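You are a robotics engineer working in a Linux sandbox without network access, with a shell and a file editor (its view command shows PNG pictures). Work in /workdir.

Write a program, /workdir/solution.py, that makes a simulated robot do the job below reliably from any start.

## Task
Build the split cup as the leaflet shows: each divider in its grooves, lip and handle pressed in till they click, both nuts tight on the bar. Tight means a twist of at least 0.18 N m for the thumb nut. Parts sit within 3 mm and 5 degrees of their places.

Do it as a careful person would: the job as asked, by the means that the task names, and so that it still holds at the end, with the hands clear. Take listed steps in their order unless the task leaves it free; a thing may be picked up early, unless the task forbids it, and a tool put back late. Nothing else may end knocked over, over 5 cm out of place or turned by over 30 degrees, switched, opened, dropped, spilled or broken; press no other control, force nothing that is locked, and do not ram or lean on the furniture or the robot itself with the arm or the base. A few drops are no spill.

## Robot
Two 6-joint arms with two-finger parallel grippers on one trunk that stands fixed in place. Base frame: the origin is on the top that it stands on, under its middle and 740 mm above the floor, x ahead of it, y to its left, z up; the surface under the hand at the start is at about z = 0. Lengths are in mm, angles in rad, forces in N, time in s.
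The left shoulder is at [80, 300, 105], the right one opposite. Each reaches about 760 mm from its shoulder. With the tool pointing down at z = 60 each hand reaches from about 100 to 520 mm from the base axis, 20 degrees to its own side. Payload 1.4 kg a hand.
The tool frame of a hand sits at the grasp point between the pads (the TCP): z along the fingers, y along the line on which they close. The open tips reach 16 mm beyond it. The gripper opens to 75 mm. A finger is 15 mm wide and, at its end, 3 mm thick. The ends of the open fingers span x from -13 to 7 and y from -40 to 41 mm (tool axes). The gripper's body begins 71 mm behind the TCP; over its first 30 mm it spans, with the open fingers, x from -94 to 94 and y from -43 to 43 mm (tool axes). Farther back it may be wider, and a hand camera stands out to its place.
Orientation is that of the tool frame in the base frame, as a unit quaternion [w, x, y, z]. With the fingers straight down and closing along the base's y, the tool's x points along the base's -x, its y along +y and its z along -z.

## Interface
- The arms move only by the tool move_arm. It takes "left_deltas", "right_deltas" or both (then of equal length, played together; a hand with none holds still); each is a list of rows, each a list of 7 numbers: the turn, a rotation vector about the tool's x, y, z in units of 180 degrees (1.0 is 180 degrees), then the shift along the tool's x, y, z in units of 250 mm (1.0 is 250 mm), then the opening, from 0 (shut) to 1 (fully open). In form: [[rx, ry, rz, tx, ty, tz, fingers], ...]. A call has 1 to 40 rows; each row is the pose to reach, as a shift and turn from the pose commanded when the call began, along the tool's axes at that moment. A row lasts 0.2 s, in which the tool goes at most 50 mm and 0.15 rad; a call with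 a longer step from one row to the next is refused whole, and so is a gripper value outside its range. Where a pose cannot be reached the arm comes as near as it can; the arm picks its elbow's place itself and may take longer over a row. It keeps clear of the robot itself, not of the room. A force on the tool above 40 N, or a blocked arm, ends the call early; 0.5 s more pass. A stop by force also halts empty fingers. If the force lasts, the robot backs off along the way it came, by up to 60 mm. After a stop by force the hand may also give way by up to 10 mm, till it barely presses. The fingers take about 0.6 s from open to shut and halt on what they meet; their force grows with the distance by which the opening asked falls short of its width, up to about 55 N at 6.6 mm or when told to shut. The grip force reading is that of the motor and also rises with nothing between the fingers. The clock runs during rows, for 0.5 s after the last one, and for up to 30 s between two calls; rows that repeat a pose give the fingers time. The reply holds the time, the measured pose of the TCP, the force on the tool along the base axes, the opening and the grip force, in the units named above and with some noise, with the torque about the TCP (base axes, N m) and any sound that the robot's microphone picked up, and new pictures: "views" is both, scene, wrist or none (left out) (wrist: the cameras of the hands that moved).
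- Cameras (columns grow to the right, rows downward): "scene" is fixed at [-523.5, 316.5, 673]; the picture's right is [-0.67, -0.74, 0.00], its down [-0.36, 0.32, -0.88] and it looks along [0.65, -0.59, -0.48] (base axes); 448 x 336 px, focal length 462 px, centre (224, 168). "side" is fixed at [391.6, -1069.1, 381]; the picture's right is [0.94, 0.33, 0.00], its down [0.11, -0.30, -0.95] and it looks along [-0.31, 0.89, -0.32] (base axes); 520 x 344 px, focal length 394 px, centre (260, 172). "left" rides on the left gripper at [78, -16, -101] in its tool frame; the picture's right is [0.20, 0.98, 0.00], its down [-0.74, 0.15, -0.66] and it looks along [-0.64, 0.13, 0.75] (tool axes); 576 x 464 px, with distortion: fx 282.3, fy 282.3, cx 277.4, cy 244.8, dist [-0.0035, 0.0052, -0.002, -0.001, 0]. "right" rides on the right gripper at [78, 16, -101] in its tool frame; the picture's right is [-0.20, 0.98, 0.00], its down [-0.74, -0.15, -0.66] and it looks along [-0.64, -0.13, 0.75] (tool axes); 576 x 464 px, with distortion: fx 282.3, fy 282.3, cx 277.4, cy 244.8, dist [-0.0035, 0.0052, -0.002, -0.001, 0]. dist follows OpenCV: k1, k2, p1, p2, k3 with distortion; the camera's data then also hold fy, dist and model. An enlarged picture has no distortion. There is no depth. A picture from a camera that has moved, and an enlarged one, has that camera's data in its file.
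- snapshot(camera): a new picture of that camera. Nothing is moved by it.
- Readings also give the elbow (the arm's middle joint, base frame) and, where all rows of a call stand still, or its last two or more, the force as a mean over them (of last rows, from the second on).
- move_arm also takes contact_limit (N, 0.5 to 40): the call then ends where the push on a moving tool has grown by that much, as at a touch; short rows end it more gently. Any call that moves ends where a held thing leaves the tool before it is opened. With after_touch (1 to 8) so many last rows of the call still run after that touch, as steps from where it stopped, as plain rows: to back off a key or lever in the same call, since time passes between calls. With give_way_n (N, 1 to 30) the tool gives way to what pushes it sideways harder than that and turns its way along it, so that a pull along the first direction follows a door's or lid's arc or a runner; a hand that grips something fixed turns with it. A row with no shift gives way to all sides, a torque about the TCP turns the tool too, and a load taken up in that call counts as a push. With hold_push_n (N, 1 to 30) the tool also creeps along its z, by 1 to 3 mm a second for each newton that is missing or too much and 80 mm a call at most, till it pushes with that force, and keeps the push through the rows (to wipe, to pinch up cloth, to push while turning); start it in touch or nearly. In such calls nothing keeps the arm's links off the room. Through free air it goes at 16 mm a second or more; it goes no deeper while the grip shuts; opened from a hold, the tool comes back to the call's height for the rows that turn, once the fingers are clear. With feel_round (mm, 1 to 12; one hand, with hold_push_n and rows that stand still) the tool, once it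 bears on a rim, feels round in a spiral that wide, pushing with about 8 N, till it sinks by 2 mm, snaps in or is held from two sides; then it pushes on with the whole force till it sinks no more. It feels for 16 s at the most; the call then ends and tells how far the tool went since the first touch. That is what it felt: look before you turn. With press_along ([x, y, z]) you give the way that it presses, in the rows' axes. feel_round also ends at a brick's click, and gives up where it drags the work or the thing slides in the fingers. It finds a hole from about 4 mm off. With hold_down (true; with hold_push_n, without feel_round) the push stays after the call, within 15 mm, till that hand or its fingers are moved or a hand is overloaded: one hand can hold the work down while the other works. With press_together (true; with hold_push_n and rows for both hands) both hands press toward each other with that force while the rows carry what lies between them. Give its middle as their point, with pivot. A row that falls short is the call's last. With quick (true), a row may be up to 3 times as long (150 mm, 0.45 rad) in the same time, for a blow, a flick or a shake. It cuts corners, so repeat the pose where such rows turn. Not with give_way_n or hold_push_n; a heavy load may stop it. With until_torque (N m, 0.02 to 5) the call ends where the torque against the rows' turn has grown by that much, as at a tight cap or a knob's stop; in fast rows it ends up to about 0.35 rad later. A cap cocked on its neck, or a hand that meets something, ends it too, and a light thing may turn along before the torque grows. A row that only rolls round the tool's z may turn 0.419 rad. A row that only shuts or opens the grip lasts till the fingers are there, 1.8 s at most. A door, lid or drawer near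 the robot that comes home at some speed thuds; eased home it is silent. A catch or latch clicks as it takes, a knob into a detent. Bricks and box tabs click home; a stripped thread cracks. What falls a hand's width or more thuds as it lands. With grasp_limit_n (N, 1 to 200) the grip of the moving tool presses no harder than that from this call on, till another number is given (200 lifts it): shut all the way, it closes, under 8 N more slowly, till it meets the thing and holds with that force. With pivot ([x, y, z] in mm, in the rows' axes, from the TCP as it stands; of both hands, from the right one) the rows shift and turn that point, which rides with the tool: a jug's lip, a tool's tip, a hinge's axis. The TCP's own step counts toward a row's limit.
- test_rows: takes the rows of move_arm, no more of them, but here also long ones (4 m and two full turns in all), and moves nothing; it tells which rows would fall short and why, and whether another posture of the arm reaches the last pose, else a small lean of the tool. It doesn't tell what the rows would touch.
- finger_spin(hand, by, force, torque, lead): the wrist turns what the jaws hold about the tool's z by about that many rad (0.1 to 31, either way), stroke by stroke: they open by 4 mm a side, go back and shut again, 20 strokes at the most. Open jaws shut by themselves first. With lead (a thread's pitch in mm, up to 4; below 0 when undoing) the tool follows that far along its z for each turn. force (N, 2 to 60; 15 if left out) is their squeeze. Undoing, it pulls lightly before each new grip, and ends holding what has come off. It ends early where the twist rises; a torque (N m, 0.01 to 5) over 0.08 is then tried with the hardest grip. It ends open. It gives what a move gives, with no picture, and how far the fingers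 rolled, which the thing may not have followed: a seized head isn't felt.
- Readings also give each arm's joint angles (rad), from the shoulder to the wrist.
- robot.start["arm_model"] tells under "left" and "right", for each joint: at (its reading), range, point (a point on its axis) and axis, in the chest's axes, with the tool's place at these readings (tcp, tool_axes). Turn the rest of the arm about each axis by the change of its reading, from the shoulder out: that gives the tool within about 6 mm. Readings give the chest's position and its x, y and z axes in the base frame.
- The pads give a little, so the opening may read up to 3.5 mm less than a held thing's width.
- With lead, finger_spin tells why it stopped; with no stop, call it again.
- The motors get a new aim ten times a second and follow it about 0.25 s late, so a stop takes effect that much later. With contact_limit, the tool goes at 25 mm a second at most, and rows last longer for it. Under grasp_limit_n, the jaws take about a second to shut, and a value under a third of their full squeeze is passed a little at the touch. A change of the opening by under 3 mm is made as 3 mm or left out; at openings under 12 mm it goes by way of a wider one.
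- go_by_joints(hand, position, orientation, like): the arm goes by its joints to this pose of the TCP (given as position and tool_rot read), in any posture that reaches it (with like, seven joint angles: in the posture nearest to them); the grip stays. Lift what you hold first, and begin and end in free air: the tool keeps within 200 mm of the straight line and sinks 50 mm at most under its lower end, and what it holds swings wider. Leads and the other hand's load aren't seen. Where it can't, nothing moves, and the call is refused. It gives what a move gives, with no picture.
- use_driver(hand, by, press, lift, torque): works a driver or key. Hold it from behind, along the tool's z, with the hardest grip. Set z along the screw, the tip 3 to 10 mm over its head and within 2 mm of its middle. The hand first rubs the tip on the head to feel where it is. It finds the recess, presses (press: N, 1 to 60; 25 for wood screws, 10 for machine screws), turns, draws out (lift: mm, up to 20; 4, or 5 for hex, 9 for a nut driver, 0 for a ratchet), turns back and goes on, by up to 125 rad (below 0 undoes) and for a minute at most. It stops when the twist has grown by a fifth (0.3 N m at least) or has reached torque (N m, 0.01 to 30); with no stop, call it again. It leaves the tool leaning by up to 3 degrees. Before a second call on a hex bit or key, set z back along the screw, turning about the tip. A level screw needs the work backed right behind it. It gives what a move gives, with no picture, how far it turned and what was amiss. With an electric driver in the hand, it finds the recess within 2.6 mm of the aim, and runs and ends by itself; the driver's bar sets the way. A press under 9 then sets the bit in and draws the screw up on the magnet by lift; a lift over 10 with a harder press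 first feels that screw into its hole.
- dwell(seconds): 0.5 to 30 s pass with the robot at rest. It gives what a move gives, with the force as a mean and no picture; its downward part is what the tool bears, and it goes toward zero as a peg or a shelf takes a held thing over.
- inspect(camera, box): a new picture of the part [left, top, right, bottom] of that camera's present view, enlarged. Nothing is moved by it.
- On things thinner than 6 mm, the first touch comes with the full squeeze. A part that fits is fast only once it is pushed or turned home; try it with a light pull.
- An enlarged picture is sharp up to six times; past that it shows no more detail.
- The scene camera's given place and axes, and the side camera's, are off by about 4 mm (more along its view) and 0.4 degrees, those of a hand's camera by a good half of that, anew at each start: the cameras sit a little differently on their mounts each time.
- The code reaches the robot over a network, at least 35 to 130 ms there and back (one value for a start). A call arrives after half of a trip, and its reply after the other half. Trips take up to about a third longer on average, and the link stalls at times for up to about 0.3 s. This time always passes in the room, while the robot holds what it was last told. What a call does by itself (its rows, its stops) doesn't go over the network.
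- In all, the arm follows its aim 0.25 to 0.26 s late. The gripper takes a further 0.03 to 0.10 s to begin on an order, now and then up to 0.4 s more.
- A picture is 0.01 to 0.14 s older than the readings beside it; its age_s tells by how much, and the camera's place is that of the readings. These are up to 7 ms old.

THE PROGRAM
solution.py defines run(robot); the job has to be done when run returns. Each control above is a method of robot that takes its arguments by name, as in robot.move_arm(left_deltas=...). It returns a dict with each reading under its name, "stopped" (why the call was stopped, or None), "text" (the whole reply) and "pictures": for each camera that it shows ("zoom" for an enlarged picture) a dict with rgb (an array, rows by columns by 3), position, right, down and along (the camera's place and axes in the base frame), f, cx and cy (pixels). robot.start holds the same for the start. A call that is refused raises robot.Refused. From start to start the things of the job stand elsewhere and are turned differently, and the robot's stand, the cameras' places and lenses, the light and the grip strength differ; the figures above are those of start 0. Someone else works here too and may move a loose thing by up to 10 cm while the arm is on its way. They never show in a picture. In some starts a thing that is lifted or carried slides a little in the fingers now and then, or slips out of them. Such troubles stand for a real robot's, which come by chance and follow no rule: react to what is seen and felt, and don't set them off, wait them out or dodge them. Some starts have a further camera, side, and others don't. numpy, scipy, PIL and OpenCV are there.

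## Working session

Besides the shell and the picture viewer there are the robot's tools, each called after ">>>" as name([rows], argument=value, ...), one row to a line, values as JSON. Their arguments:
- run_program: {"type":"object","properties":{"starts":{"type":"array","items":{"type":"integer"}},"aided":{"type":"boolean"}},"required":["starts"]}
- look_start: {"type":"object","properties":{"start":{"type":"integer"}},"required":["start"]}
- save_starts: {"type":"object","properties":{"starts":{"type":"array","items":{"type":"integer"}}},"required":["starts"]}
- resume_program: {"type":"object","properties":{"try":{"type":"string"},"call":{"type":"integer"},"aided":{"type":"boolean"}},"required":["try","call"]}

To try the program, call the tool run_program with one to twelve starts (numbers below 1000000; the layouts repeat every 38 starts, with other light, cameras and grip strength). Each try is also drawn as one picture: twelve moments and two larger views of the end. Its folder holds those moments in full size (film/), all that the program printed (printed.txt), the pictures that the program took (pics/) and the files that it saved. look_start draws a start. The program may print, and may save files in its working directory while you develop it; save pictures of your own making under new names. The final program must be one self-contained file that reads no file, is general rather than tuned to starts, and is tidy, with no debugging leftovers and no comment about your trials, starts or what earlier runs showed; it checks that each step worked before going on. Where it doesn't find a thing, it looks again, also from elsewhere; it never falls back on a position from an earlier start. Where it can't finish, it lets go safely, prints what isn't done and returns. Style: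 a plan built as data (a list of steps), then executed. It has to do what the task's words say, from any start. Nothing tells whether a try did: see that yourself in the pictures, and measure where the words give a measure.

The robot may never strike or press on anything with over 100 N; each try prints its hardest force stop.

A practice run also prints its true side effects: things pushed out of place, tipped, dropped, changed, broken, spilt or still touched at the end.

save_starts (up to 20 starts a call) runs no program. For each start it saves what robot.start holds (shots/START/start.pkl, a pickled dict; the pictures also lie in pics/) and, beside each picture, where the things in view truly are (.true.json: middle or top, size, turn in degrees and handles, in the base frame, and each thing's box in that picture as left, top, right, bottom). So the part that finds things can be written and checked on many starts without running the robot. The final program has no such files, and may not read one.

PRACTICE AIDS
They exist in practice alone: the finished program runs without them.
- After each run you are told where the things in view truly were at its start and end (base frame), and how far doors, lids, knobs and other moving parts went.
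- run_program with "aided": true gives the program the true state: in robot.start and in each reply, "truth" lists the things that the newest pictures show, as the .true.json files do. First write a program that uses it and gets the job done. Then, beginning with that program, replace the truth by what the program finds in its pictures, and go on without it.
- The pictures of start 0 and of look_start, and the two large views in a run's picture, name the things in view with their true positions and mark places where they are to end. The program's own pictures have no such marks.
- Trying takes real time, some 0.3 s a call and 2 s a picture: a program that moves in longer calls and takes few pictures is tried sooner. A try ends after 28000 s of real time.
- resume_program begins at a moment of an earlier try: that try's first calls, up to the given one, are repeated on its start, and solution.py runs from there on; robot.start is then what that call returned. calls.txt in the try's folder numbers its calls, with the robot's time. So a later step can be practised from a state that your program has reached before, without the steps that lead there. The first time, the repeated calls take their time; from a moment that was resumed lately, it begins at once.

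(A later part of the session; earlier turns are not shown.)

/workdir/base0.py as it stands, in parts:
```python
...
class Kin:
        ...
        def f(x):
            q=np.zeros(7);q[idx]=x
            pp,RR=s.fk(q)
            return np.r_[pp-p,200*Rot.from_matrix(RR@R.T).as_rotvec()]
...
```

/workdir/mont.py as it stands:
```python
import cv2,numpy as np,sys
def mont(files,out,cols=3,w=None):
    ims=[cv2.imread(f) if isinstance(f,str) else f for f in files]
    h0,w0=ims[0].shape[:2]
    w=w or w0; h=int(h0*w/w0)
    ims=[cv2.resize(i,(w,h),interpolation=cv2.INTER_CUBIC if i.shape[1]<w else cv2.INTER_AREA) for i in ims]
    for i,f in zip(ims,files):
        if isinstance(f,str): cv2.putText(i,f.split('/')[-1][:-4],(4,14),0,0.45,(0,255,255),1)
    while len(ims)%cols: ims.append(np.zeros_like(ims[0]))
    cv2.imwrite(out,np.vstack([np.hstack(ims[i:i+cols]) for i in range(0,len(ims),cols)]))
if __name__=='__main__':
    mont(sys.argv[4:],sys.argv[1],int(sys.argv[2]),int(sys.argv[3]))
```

View /workdir/pics/stand.png

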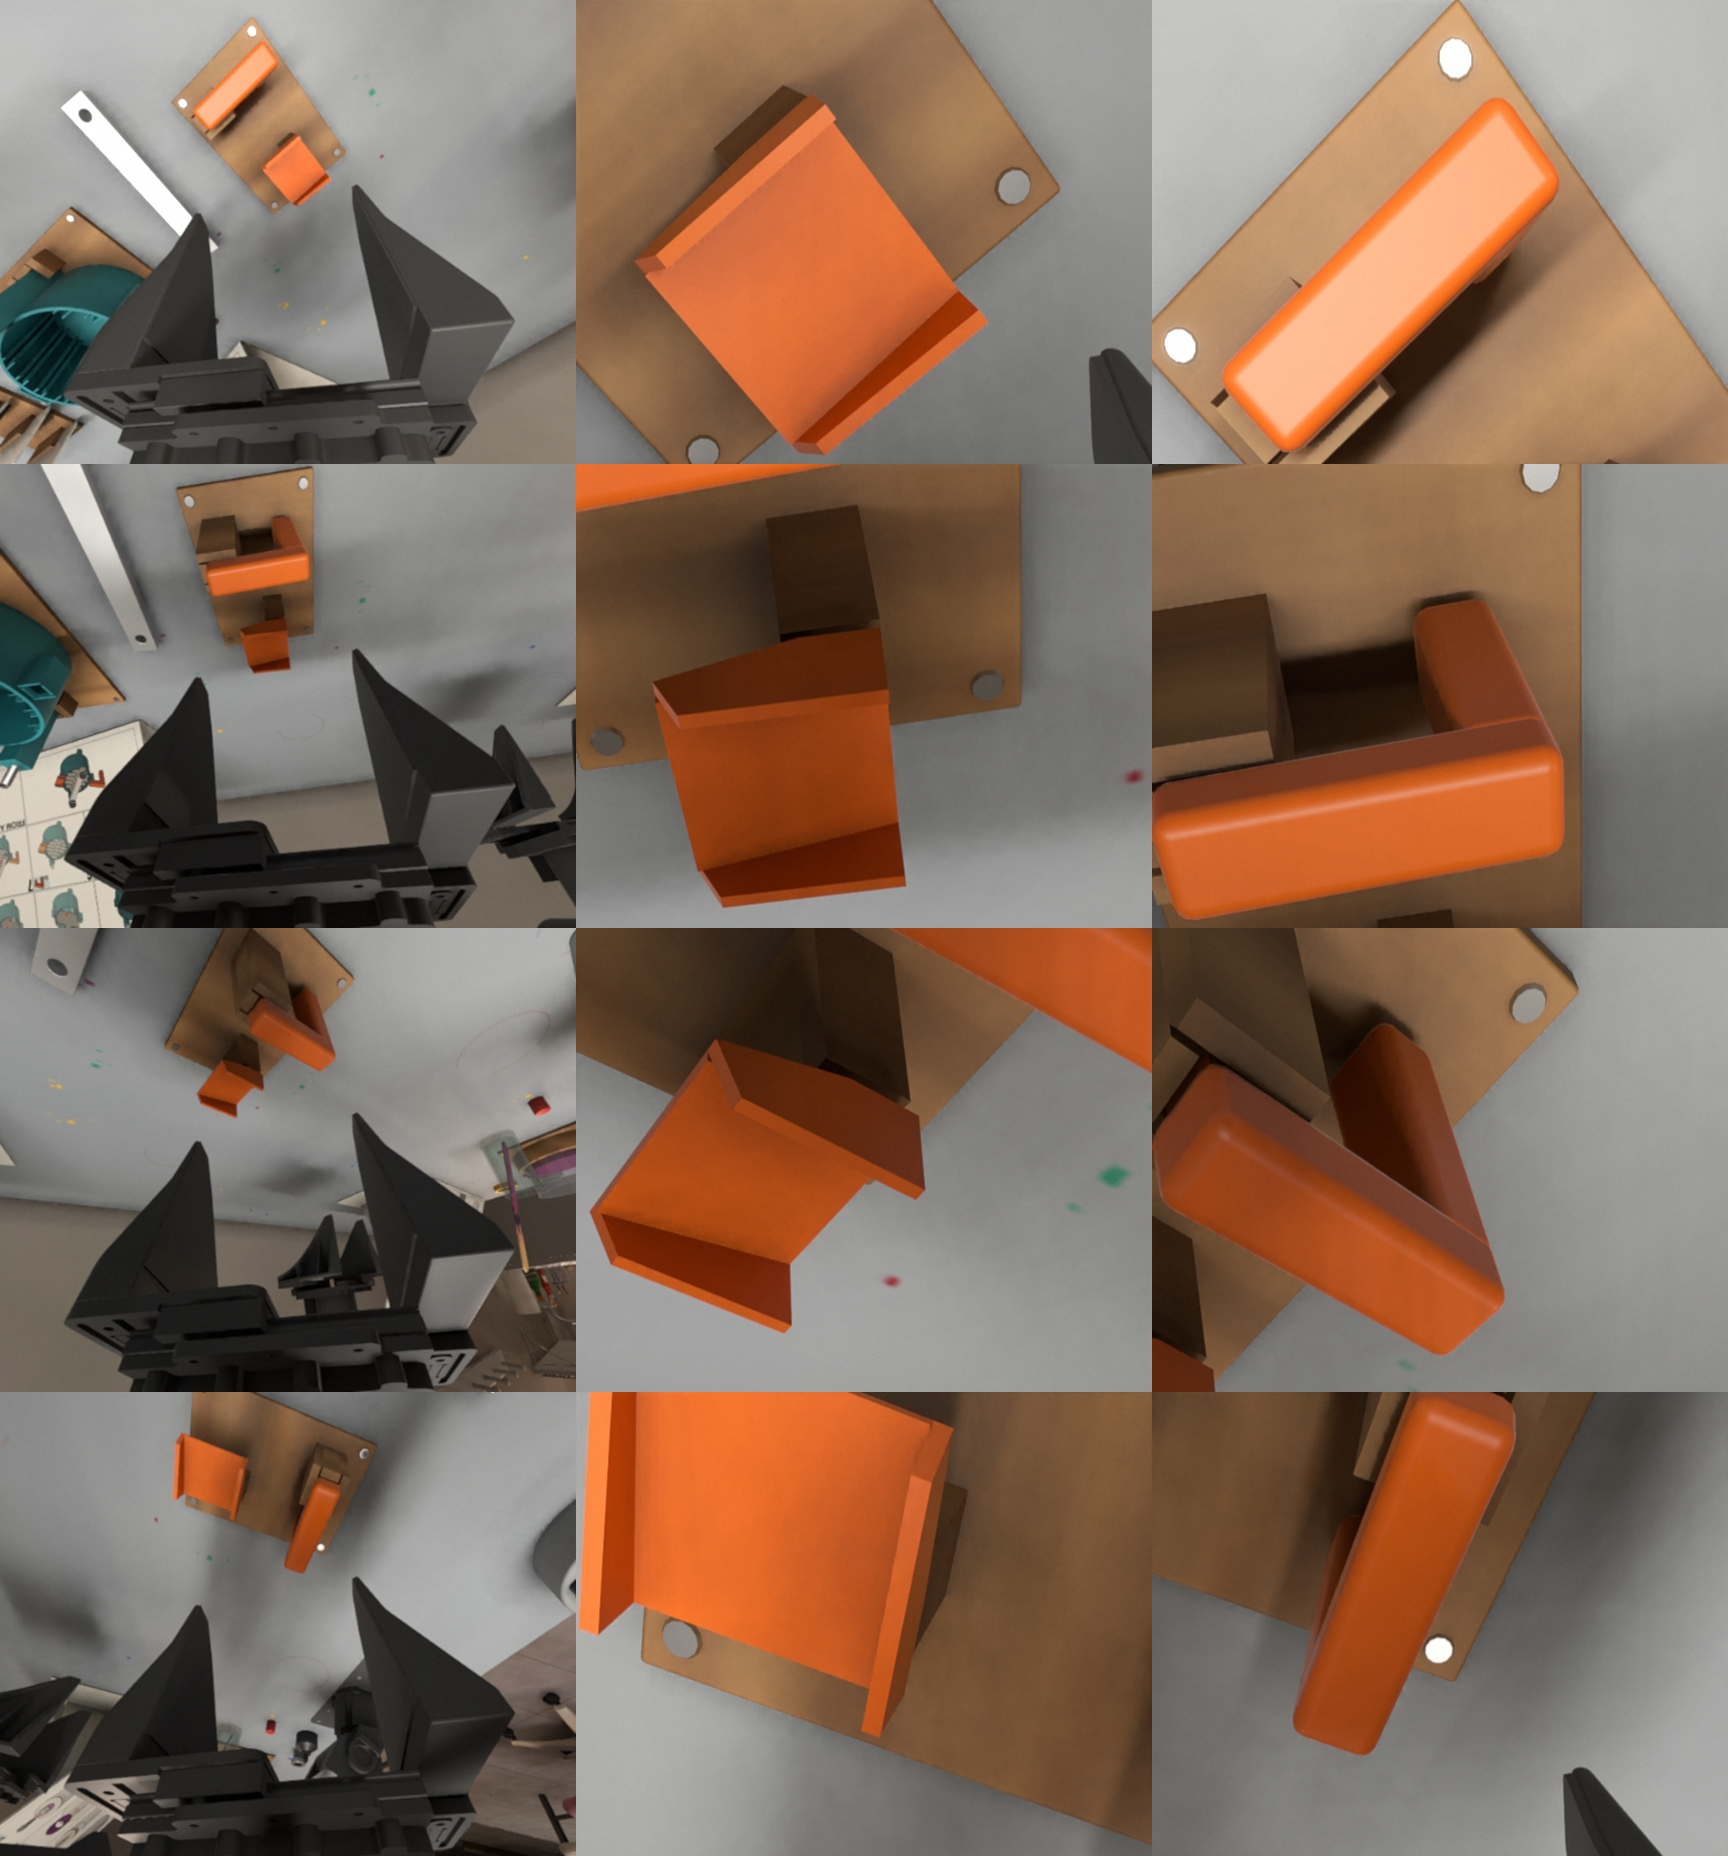

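View /workdir/pics/rack.png

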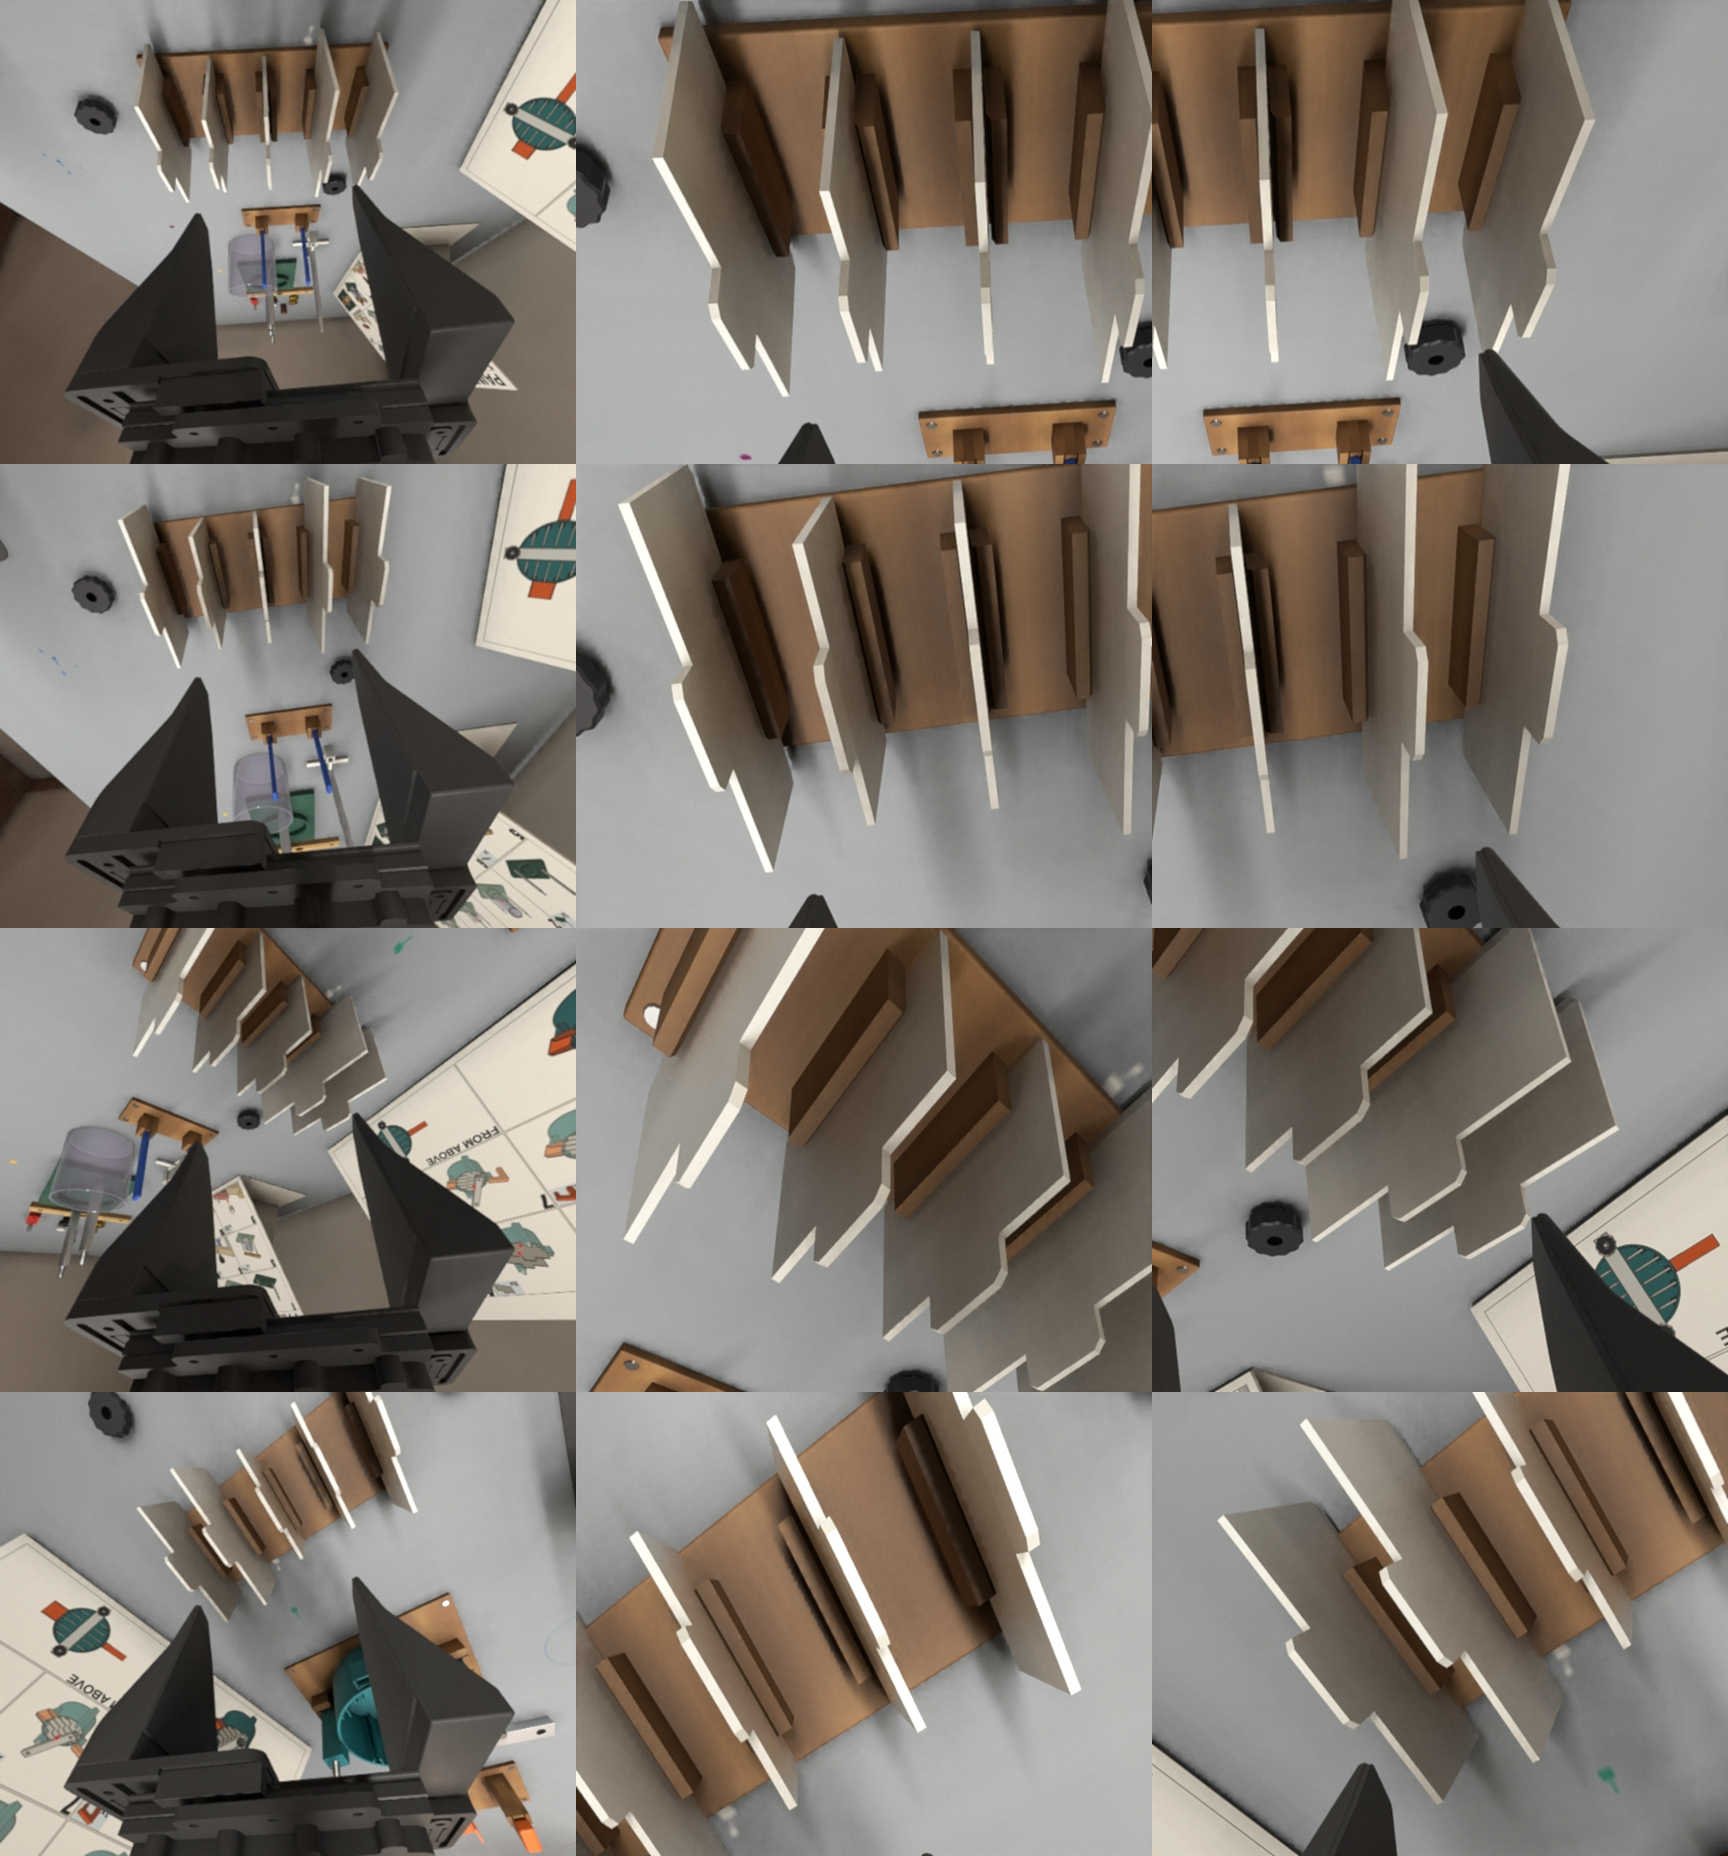

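View /workdir/pics/fing.png

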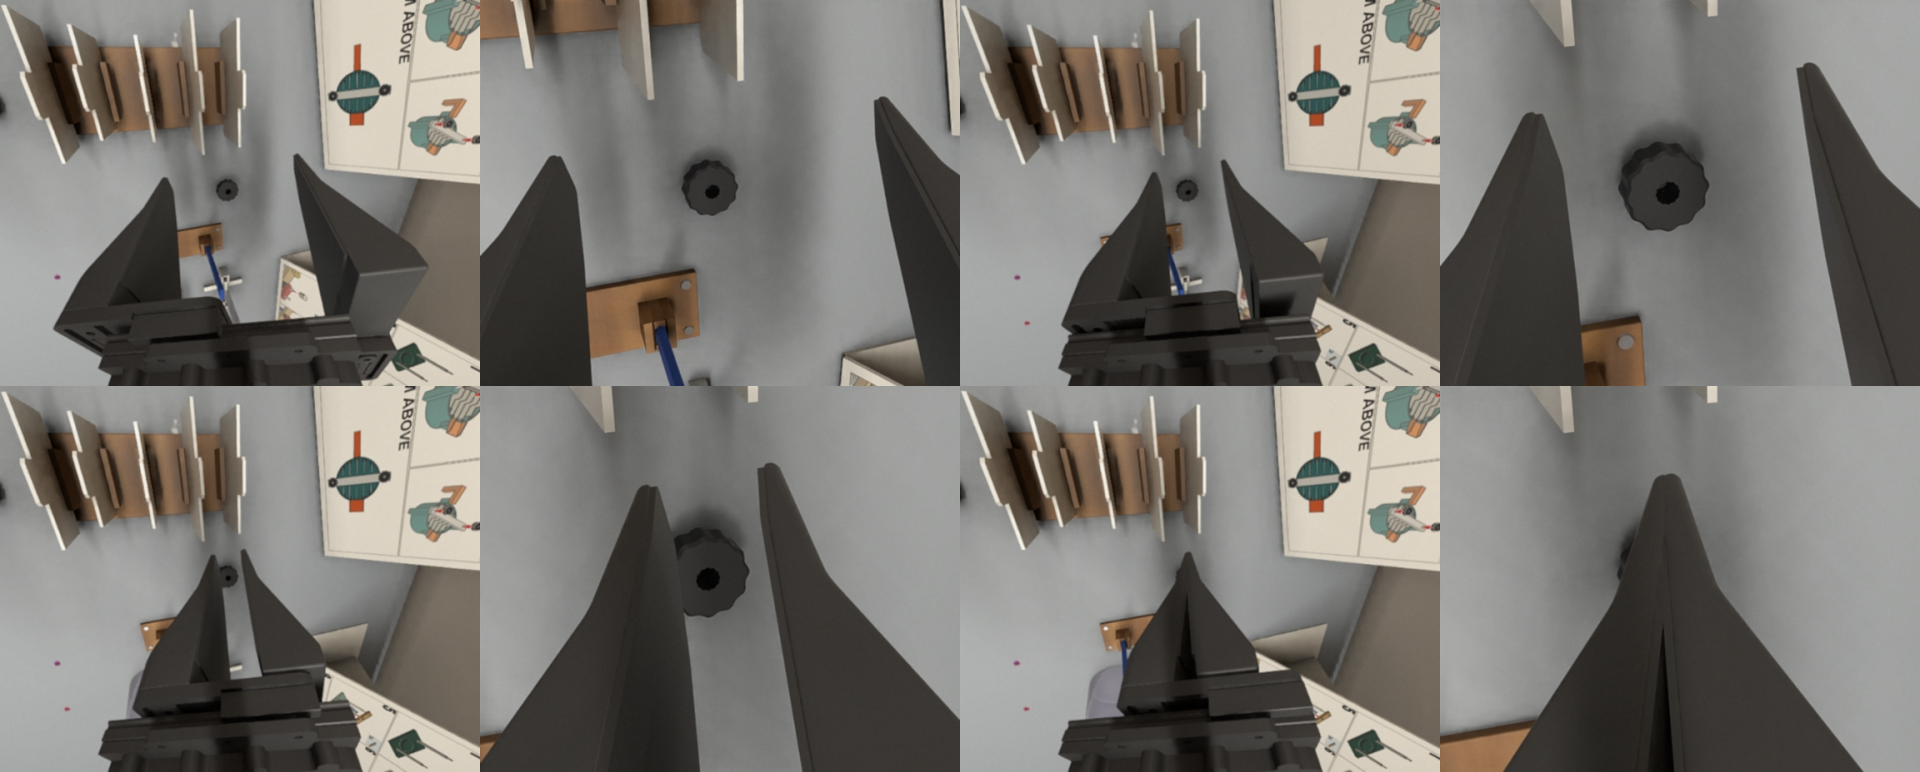

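```bash
cd /workdir; python3 - <<'E'
import pickle
L=pickle.load(open('runs/006_start3/log.pkl','rb'))
from mont import mont
ims=[e[2]['rgb'][:,:,::-1].copy() for e in L if e[0]=='pic' and e[1]=='cup']
mont([ims[i] for i in (4,5,6,8,9,10,16,17,19)],f'pics/cup.png',3,640)
E
```

```text
(no output)
```

View /workdir/pics/cup.png

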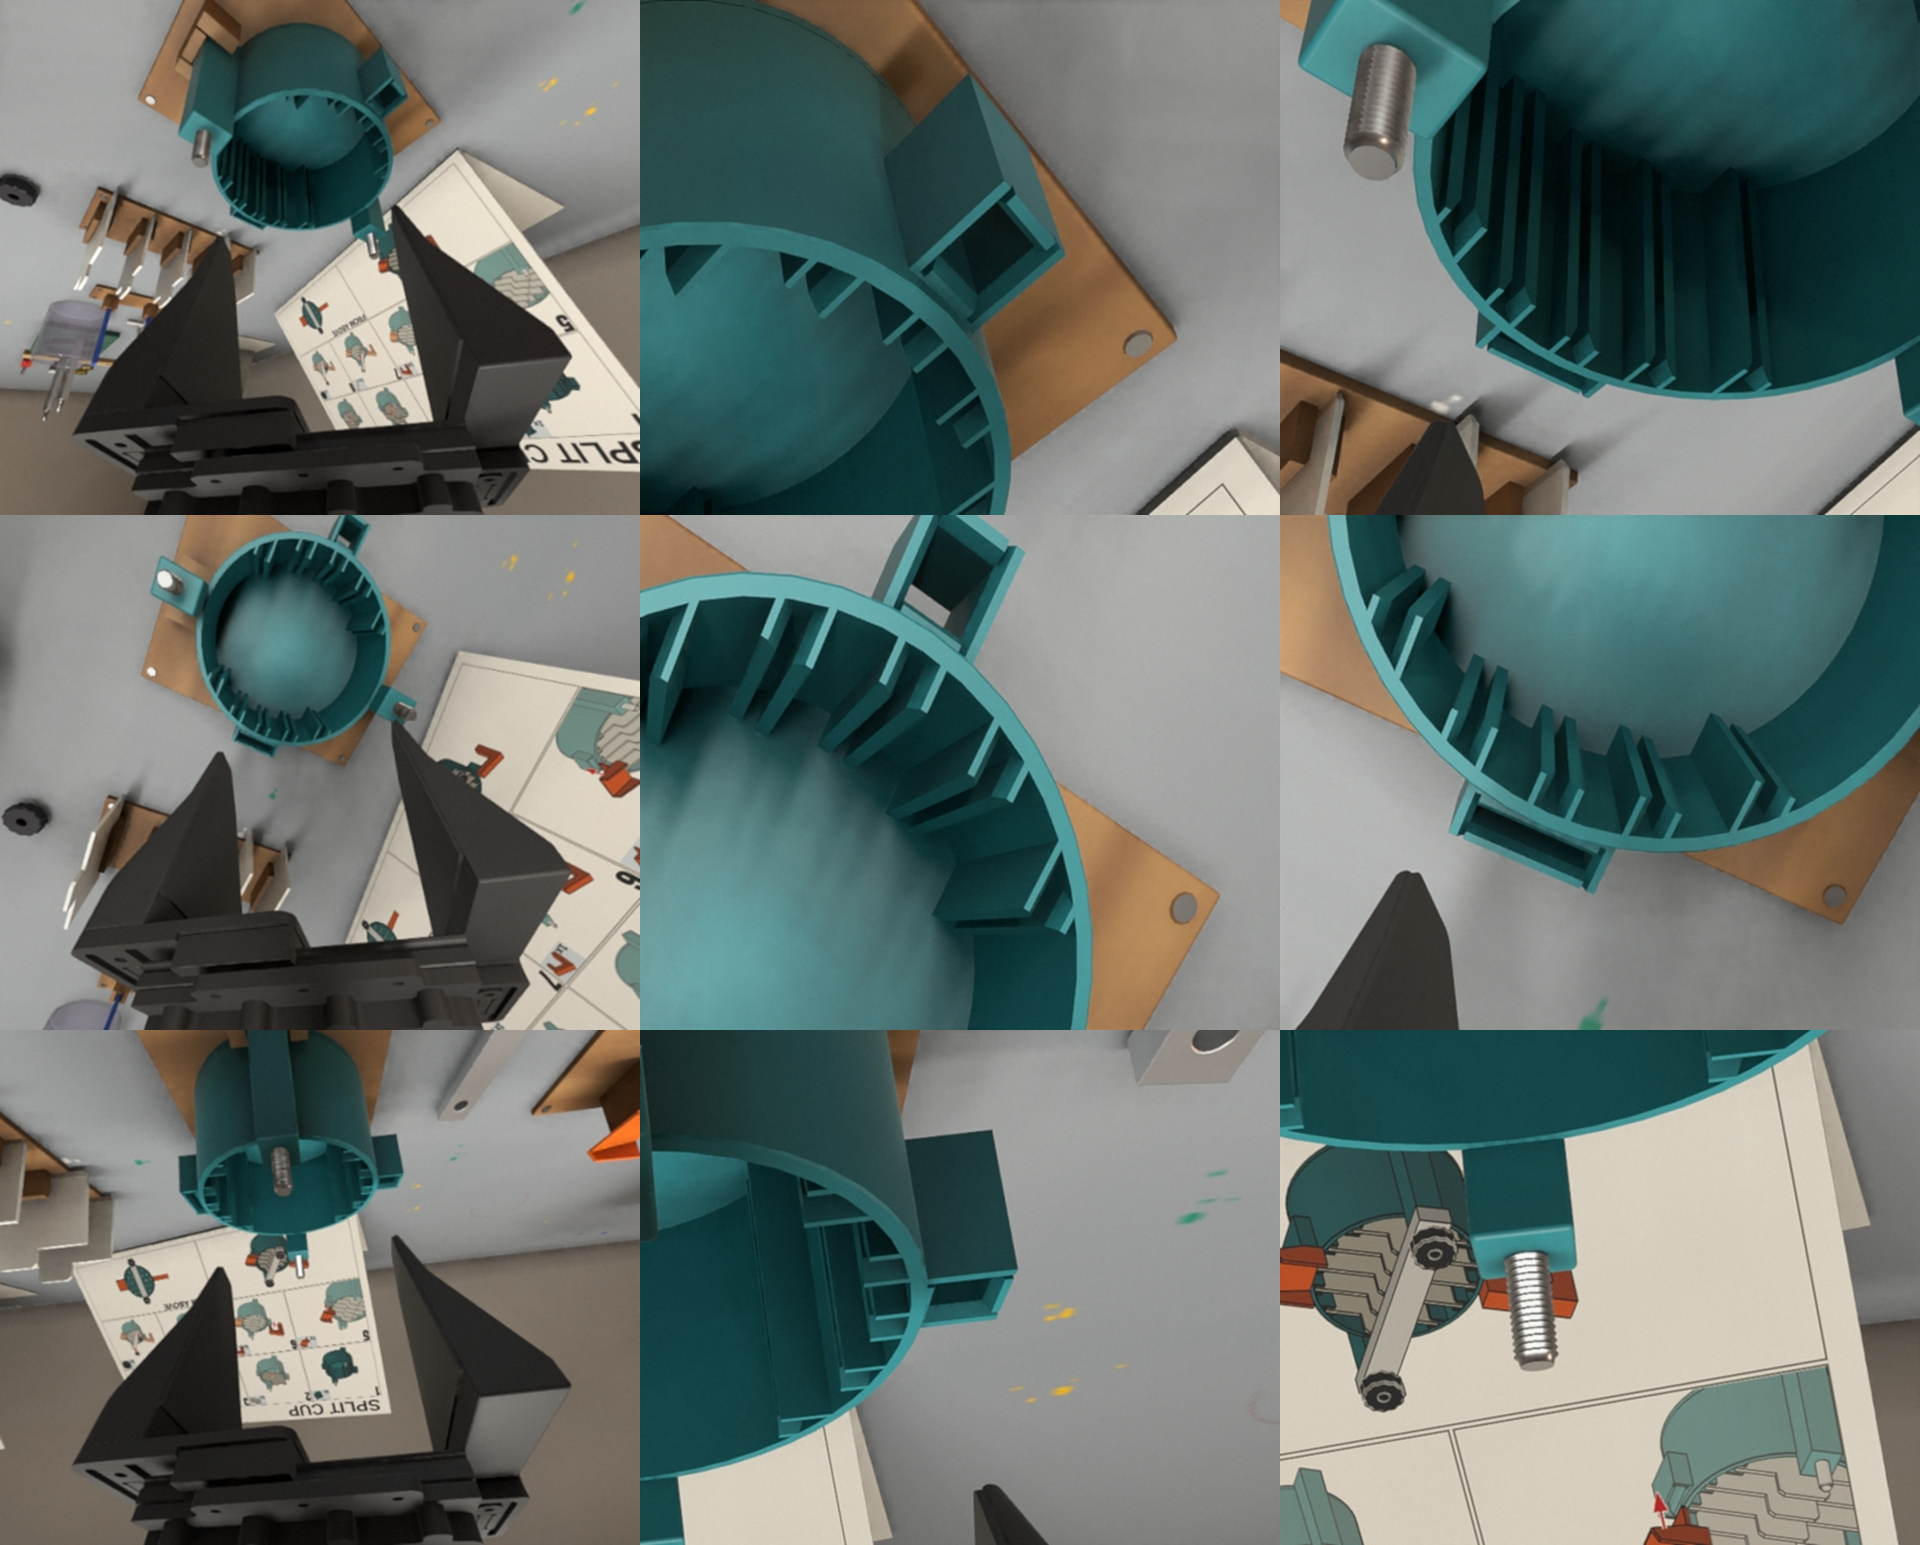

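```bash
mkdir -p /workdir/src; cd /workdir; cat > src/geo.py <<'E'
import cv2
import numpy as np
from scipy.optimize import least_squares
from scipy.spatial import ConvexHull
from scipy.spatial.transform import Rotation


# ---------------------------------------------------------------- poses (4 x 4, mm)

def turn_matrix(vector):
    return cv2.Rodrigues(np.asarray(vector, float))[0]


def turn_vector(matrix):
    return Rotation.from_matrix(matrix[:3, :3]).as_rotvec()


def pose(shift=(0, 0, 0), axes=None):
    result = np.eye(4)
    result[:3, 3] = shift
    if axes is not None:
        result[:3, :3] = axes[:3, :3]
    return result


def shifted(x=0.0, y=0.0, z=0.0):
    return pose((x, y, z))


def turned(x=0.0, y=0.0, z=0.0):
    """A turn about the origin, as a rotation vector in degrees."""
    return pose(axes=turn_matrix(np.radians([x, y, z])))


def inverse(place):
    return pose(-place[:3, :3].T @ place[:3, 3], place[:3, :3].T)


def apply(place, points):
    return np.asarray(points, float) @ place[:3, :3].T + place[:3, 3]


def nudge(twist):
    """The pose for a shift (mm) and a rotation vector (rad)."""
    return pose(twist[:3], turn_matrix(twist[3:]))


def twist_of(place):
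    return np.r_[place[:3, 3], turn_vector(place)]


def unit(vector):
    vector = np.asarray(vector, float)
    return vector / (np.linalg.norm(vector, axis=-1, keepdims=True) + 1e-12)
E
cat > fitlib.py <<'E'
import sys; sys.path.insert(0,'/workdir/src')
from geo import *
import pickle
np.set_printoptions(precision=2,suppress=True,linewidth=200)
def box(x0,x1,y0,y1,z0,z1): return np.array([[x,y,z] for x in (x0,x1) for y in (y0,y1) for z in (z0,z1)],float)
def lathe(prof,x=0,y=0,n=24):
    a=np.arange(n)*2*np.pi/n
    return np.vstack([np.c_[x+r*np.cos(a),y+r*np.sin(a),np.full(n,z)] for r,z in prof])
def prism(outline,x0,x1): return np.array([[x,y,z] for x in (x0,x1) for y,z in outline],float)
def rbox(x0,x1,y0,y1,z0,z1,r):
    c=box(x0+r,x1-r,y0+r,y1-r,z0+r,z1-r); s=np.sign(c-c.mean(0)); t=np.tan(np.pi/8)*0.85
    return np.vstack([c+s*r*np.array(d) for d in ((1,t,t),(t,1,t),(t,t,1))])
class Solid:
    def __init__(s,v,drawn=True,hides=True,smooth=False):
        s.v=np.asarray(v,float); s.drawn=drawn; s.hides=hides; s.smooth=smooth
class Shape:
    def __init__(s,solids,spacing=2.0):
        s.solids=solids; s.planes=[]; rows=[]; off=0; own=[]
        for k,so in enumerate(solids):
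            h=ConvexHull(so.v); eq=h.equations
            if so.hides:
                s.planes.append((k,eq[np.unique(eq.round(4),axis=0,return_index=True)[1]],so.v.mean(0),np.linalg.norm(so.v-so.v.mean(0),axis=1).max()))
            if so.drawn:
                for i,(tri,nb) in enumerate(zip(h.simplices,h.neighbors)):
                    for c,j in enumerate(nb):
                        if j>i and eq[i,:3]@eq[j,:3]<0.9999:
                            a,b=np.delete(tri,c); L=np.linalg.norm(so.v[a]-so.v[b])
                            n=int(round(L/spacing+.2))
                            for t in (np.arange(n)+.5)/max(n,1):
                                rows.append((off+a,off+b,t,k,*eq[i,:3],*eq[j,:3],so.smooth))
            off+=len(so.v)
        r=np.array(rows).reshape(-1,11); s.ia=r[:,0].astype(int); s.ib=r[:,1].astype(int); s.t=r[:,2:3]; s.own=r[:,3].astype(int); s.n1=r[:,4:7]; s.n2=r[:,7:10]
        s.sharp=((s.n1*s.n2).sum(1)<0.8)&(r[:,10]==0)
        V=np.vstack([so.v for so in solids]); s.p=s.at(V); s.d=unit(V[s.ib]-V[s.ia])
    def at(s,V): return V[s.ia]*(1-s.t)+V[s.ib]*s.t
    def hidden(s,eye,P,margin=-0.03):
        out=np.zeros(len(P),bool); ray=P-eye; u=unit(ray)
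        for k,eq,c,rad in s.planes:
            near=np.flatnonzero((np.linalg.norm(np.cross(u,c-eye),axis=1)<rad+max(margin,0)*2)&~out)
            if not len(near): continue
            a=eq[:,:3]@eye+eq[:,3]-margin; b=ray[near]@eq[:,:3].T; b[np.abs(b)<1e-9]=1e-9
            t=-a/b
            out[near]=np.maximum(np.where(b<0,t,0).max(1),0)<np.minimum(np.where(b>0,t,1).min(1),1)
        return out
    def seen(s,eye):
        v=eye-s.p; a=(v*s.n1).sum(1); b=(v*s.n2).sum(1)
        i=np.flatnonzero((a*b<0)|((a>0)&s.sharp))
        return i[~s.hidden(eye,s.p[i])]
class Pic:
    def __init__(s,d):
        s.rgb=d['rgb']; s.f=np.array([d['f'],d.get('fy',d['f'])]); s.c=np.array([d['cx'],d['cy']])-PIX; s.dist=d.get('dist')
        u,_,vt=np.linalg.svd(np.c_[d['right'],d['down'],d['along']])
        s.place=pose(d['position'],u@vt); s.h,s.w=s.rgb.shape[:2]
        s.im=cv2.GaussianBlur(np.sqrt(s.rgb.astype(np.float32)+10)*20,(0,0),0.7)
    def proj(s,P):
        x=P[...,:2]/np.maximum(P[...,2:],1)
        if s.dist is not None:
            k1,k2,p1,p2,k3=s.dist; r=np.minimum((x*x).sum(-1),2.5); a,b=x[...,0],x[...,1]
            x=x*(1+k1*r+k2*r*r+k3*r**3)[...,None]+np.stack([2*p1*a*b+p2*(r+2*a*a),p1*(r+2*b*b)+2*p2*a*b],-1)
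        return x*s.f+s.c
    def ray(s,uv):
        x=(np.array(uv,float)-s.c)/s.f; P=np.r_[x,1]*100
        for _ in range(5): P[:2]+=(np.array(uv)-s.proj(P))/s.f*100
        return unit(P)
PIX=0.5
def search(pic,uv,nrm,sig,gmin=2.5):
    L=int(np.ceil(2.5*sig))+2; o=np.arange(-L,L+1.); tan=np.c_[-nrm[:,1],nrm[:,0]]
    prof=0
    for t in (-1.5,0,1.5):
        g=(uv+t*tan)[:,None]+o[None,:,None]*nrm[:,None]
        prof=prof+cv2.remap(pic.im,g[...,0].astype(np.float32),g[...,1].astype(np.float32),cv2.INTER_LINEAR,borderMode=cv2.BORDER_REPLICATE)/3
    g=np.linalg.norm(prof[:,2:]-prof[:,:-2],axis=2)/2; o=o[1:-1]
    m=g[:,1:-1]; pk=(m>=g[:,:-2])&(m>g[:,2:])&(m>gmin); o=o[1:-1]
    sc=pk*np.sqrt(m)*np.exp(-o**2/2/sig**2); j=sc.argmax(1); i=np.arange(len(j))
    a,b,c=g[i,j],g[i,j+1],g[i,j+2]
    return o[j]+np.clip(.5*(a-c)/np.minimum(a-2*b+c,-1e-6),-.5,.5),np.where(sc[i,j]>0,b,0)
def finger(sign,op):
    v=np.array([[x,y,z] for z,xs,ys in [(16,(-4,4),(0,3)),(-12,(-10,10),(0,8)),(-71,(-28,28),(0,32))] for x in xs for y in ys],float)
    v[:,1]=sign*(v[:,1]+op/2); return [v[:8],v[4:]]
def hand(op): return Shape([Solid(v) for v in finger(1,op)+finger(-1,op)+[box(-40,40,-60,60,-110,-68)]])
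def matches(shape,T,pic,sig,occ=()):
    """T: object in camera"""
    i=shape.seen(inverse(T)[:3,3]); P=apply(T,shape.p[i])
    uv=pic.proj(P); ok=(P[:,2]>20)&(uv>3).all(1)&(uv<[pic.w-4,pic.h-4]).all(1)
    for sh,To,mg in occ:
        Ti=inverse(To); ok[ok]&=~sh.hidden(Ti[:3,3],apply(Ti,P[ok]),mg)
    i,P,uv=i[ok],P[ok],uv[ok]
    if not len(i): return i,uv,uv,np.zeros(0)
    t=unit(pic.proj(P+.1*shape.d[i]@T[:3,:3].T)-uv); n=np.c_[-t[:,1],t[:,0]]
    d,g=search(pic,uv,n,sig)
    return i,uv+d[:,None]*n,n,g
def fit(shape,T,pics,sigs,occ=(),prior=(30,.2)):
    T0=T.copy()
    for sig in sigs:
        M=[(pic,*matches(shape,T,pic,max(1.2,sig*pic.f[0]/np.linalg.norm(apply(T,shape.p.mean(0)))),occ)) for pic in pics]
        for it in range(4):
            H=np.diag([1/prior[0]**2]*3+[1/prior[1]**2]*3); b=H@twist_of(inverse(T)@T0); R=[]
            for pic,i,uv,n,g in M:
                k=g>0; i,uv,n=i[k],uv[k],n[k]; P=apply(T,shape.p[i])
                r=((uv-pic.proj(P))*n).sum(1)*P[:,2]/pic.f[0]
                m=np.c_[n,-(n*P[:,:2]).sum(1)/P[:,2]]@T[:3,:3]
                J=np.c_[m,np.cross(shape.p[i],m)]; s=np.maximum(sig*.5,.4*P[:,2]/pic.f[0]); w=1/(1+(r/s)**2)**2/s**2*.1
                H+=J.T@(J*w[:,None]); b+=J.T@(w*r); R.append(r)
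            T=T@nudge(np.linalg.solve(H,b))
    R=np.concatenate(R)
    return T,(np.abs(R)<.5).sum()/max(1,sum(len(m[1]) for m in M)),np.median(np.abs(R))
def draw(pic,items,occ=(),scale=2,im=None):
    if im is None: im=cv2.resize(pic.rgb[:,:,::-1],None,fx=scale,fy=scale,interpolation=cv2.INTER_CUBIC)
    for shape,T in items:
        i=matches(shape,T,pic,2,occ)[0]
        P=apply(T,shape.p[i]); D=shape.d[i]@T[:3,:3].T*.35
        for a,b in zip((pic.proj(P-D)+.5)*scale-.5,(pic.proj(P+D)+.5)*scale-.5):
            cv2.line(im,tuple((a*16).astype(int).tolist()),tuple((b*16).astype(int).tolist()),(255,0,255),1,cv2.LINE_AA,4)
    return im
def sights(run,tags=None):
    L=pickle.load(open(f'/workdir/runs/{run}/log.pkl','rb')); out=[]
    for e in L:
        if e[0]=='pic' and (tags is None or e[1] in tags):
            if not out or out[-1]['r'] is not e[3] or np.linalg.norm(out[-1]['pics'][0].place[:3,3]-e[2]['position'])>5: out.append(dict(r=e[3],pics=[],tag=e[1],truth=e[4]))
            out[-1]['pics'].append(Pic(e[2]))
    for s in out:
        q=s['r']['right_tool_rot']; s['tool']=pose(s['r']['right_position'],Rotation.from_quat(q[1:]+q[:1]).as_matrix())
        s['cam']=s['pics'][0].place; s['occ']=[(hand(s['r']['right_opening']),inverse(s['cam'])@s['tool'],4)]
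    return out
def bundle(make,par,free,S,sigs,key='T',verbose=True,spacing=1.5):
    """joint fit of parameters and the poses s[key]"""
    for sig in sigs:
        shape=Shape(make(par),spacing); V0=np.vstack([so.v for so in shape.solids]); dP=[]
        for k in free:
            q=dict(par); q[k]+=.01; dP.append((shape.at(np.vstack([so.v for so in make(q)]))-shape.p)/.01)
        dP=np.stack(dP,2); nf=len(free); N=nf+6*len(S); x=np.zeros(nf)
        M=[[(pic,*matches(shape,s[key],pic,max(1.2,sig*pic.f[0]/np.linalg.norm(apply(s[key],shape.p.mean(0)))),s['occ'])) for pic in s['pics']] for s in S]
        for it in range(4):
            H=np.eye(N)*1e-3; H[:nf,:nf]+=np.eye(nf)*.5; b=np.zeros(N); R=[]; p=shape.p+dP@x
            for si,s in enumerate(S):
                T=s[key]; ix=np.r_[:nf,nf+6*si:nf+6*si+6]
                for pic,i,uv,n,g in M[si]:
                    k=g>0; i,uv,n=i[k],uv[k],n[k]; P=apply(T,p[i])
                    r=((uv-pic.proj(P))*n).sum(1)*P[:,2]/pic.f[0]
                    m=np.c_[n,-(n*P[:,:2]).sum(1)/P[:,2]]@T[:3,:3]
                    J=np.c_[np.einsum('ij,ijk->ik',m,dP[i]),m,np.cross(p[i],m)]; sc=np.maximum(sig*.6,.5*P[:,2]/pic.f[0]); w=1/(1+(r/sc)**2)**1.5/sc**2*np.minimum(g[k]/8,1)
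                    H[np.ix_(ix,ix)]+=J.T@(J*w[:,None]); b[ix]+=J.T@(w*r); R.append(r)
            d=np.linalg.solve(H,b); x+=d[:nf]
            for si,s in enumerate(S): s[key]=s[key]@nudge(d[nf+6*si:nf+6*si+6])
        for k,v in zip(free,x): par[k]+=v
    if verbose: print('med',np.median(np.abs(np.concatenate(R))).round(3),{k:round(float(par[k]),2) for k in free})
    return Shape(make(par),spacing)
def coarse(shape,T,pic,occ,rad=30):
    i,_,n,_=matches(shape,T,pic,1,occ); uv=pic.proj(apply(T,shape.p[i]))
    im=cv2.GaussianBlur(pic.im,(0,0),1.0); gx=cv2.Sobel(im,-1,1,0)/8; gy=cv2.Sobel(im,-1,0,1)/8
    ang=np.round(np.arctan2(n[:,1],n[:,0])/np.pi*8).astype(int)%8; sc=0
    for k in range(8):
        a=k*np.pi/8; g=np.linalg.norm(gx*np.cos(a)+gy*np.sin(a),axis=2)-np.linalg.norm(gy*np.cos(a)-gx*np.sin(a),axis=2)
        g=cv2.GaussianBlur(cv2.dilate(np.clip(g/8,0,1).astype(np.float32),np.ones((3,3))),(0,0),1.5); g=np.pad(g,rad)
        for u,v in uv[ang==k].round().astype(int): sc=sc+g[v:v+2*rad+1,u:u+2*rad+1]
    dv,du=np.array(np.unravel_index(sc.argmax(),sc.shape))-rad; c=uv.mean(0)
    return pose(axes=turn_matrix(np.cross(pic.ray(c),pic.ray(c+[du,dv]))))@T
E
cat > m_cup.py <<'E'
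from fitlib import *
from mont import mont
par=dict(ri=56,ro=59,top=75,floor=9,p0=60,p1=79,pw=9.5,ph=89,sx=70,sr=4,st=113,pitch=18.7,gap=3.2,rt=1.3,y0=48,y1=44,y2=31,
  hw=9,hy=76.5,hz0=45,hz1=70,hi=7,hy0=61,hy1=74.5,lw=16,ly=68.5,lz0=50,lz1=70,li=14,ly0=61,ly1=66.5,bx=90,by=70,bz=6)
def make(p):
    g=type('P',(),p); S=[]
    S.append(Solid(lathe([(g.ro,6),(g.ro,g.top)],n=96),hides=False))
    S.append(Solid(lathe([(g.ri-.01,g.top-.001),(g.ri,g.top)],n=96)[95:],hides=False))
    a=np.linspace(0,2*np.pi,25)
    for a0,a1 in zip(a[:-1],a[1:]):
        S.append(Solid([[r*np.cos(t),r*np.sin(t),z] for r,ts in ((g.ri+.5,(a0-.005,a1+.005)),(g.ro-.05,(a0-.005,(a0+a1)/2,a1+.005))) for t in ts for z in (6,g.top)],drawn=False))
    S.append(Solid(lathe([(g.ri+1,6),(g.ri+1,g.floor)]),drawn=False))
    for s in (1,-1):
        S.append(Solid(box(s*g.p0,s*g.p1,-g.pw,g.pw,6,g.ph)))
        S.append(Solid(lathe([(g.sr,g.ph-1),(g.sr,g.st-1),(g.sr-1,g.st)],x=s*g.sx,n=16),smooth=True))
        S.append(Solid(box(s*66,s*88,-20,20,6,22),drawn=False))
        for k in range(-2,3):
            y=[g.y0,g.y1,g.y2][abs(k)]
            for e in (1,-1):
                x=k*g.pitch+e*g.gap; ye=np.sqrt(57**2-x*x)
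                S.append(Solid(box(x,x+e*g.rt,s*y,s*ye,g.top-.12,g.top-.1),hides=False))
    S.append(Solid(box(-g.hw,g.hw,58,g.hy,g.hz0,g.hz1)))
    S.append(Solid(box(-g.lw,g.lw,-g.ly,-56.5,g.lz0,g.lz1)))
    S.append(Solid(box(-g.bx,g.bx,-g.by,g.by,0,g.bz)))
    return S
if __name__=='__main__':
    S=sights('006_start3',['cup'])+sights('005_start3')
    sh=Shape(make(par)); W=shifted(295,-200,0); ims=[]
    for s in S:
        T=inverse(s['cam'])@W
        T=coarse(sh,T,s['pics'][0],s['occ'])
        T,q,m=fit(sh,T,s['pics'][:1],[4,3,2,2,1.5],s['occ']); s['T']=T
        E=inverse(s['tool'])@W@inverse(T)@inverse(s['cam'])@s['tool']
        print(q,m,E[:3,3],np.degrees(turn_vector(E)))
        ims.append(draw(s['pics'][0],[(sh,T)],s['occ'])[:540,200:900])
    mont(ims,'pics/a.png',3)
E
time python3 m_cup.py
```

```text
0.2696456086286595 0.9077175015238852 [ 0.97  1.8  -1.61] [-1.51  2.41  0.68]
0.2918201915991157 0.8291964702185208 [ 3.94  5.7  -0.65] [-2.19  1.39  0.43]
0.5874439461883408 0.32988446265318055 [-2.72  4.63 -4.94] [-2.41  1.24  1.21]
0.583041958041958 0.33639905582977636 [ 4.16  6.93 -5.95] [-2.86 -2.46  1.5 ]
0.3209772535804549 0.7923818383844682 [ 2.59  8.69 -3.96] [-4.19 -1.54  0.26]
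0.5041528239202658 0.47517360641009415 [-1.54  6.7  -6.36] [-0.35 -3.62  0.68]
0.5593971631205674 0.41463764349473664 [-4.46  5.49 -2.38] [ 1.86 -3.74  1.54]
0.4656616415410385 0.5379308140501783 [-2.46  2.59 -6.16] [ 3.04 -1.71 -0.12]
0.3412256267409471 0.6303404973494416 [-0.22  1.69 -0.16] [-3.83  1.06 -0.71]
0.5577130528586839 0.41125230292300763 [-0.71  4.56 -2.12] [-3.06 -0.03  1.61]
0.6100443131462334 0.3165961102218137 [-5.47  4.8  -2.58] [-1.72 -3.3   0.84]
0.37358490566037733 0.7330576096292472 [-3.46  4.39  2.31] [-3.4   1.67 -1.15]
real	0m3.278s
user	0m2.816s
sys	0m0.564s
```

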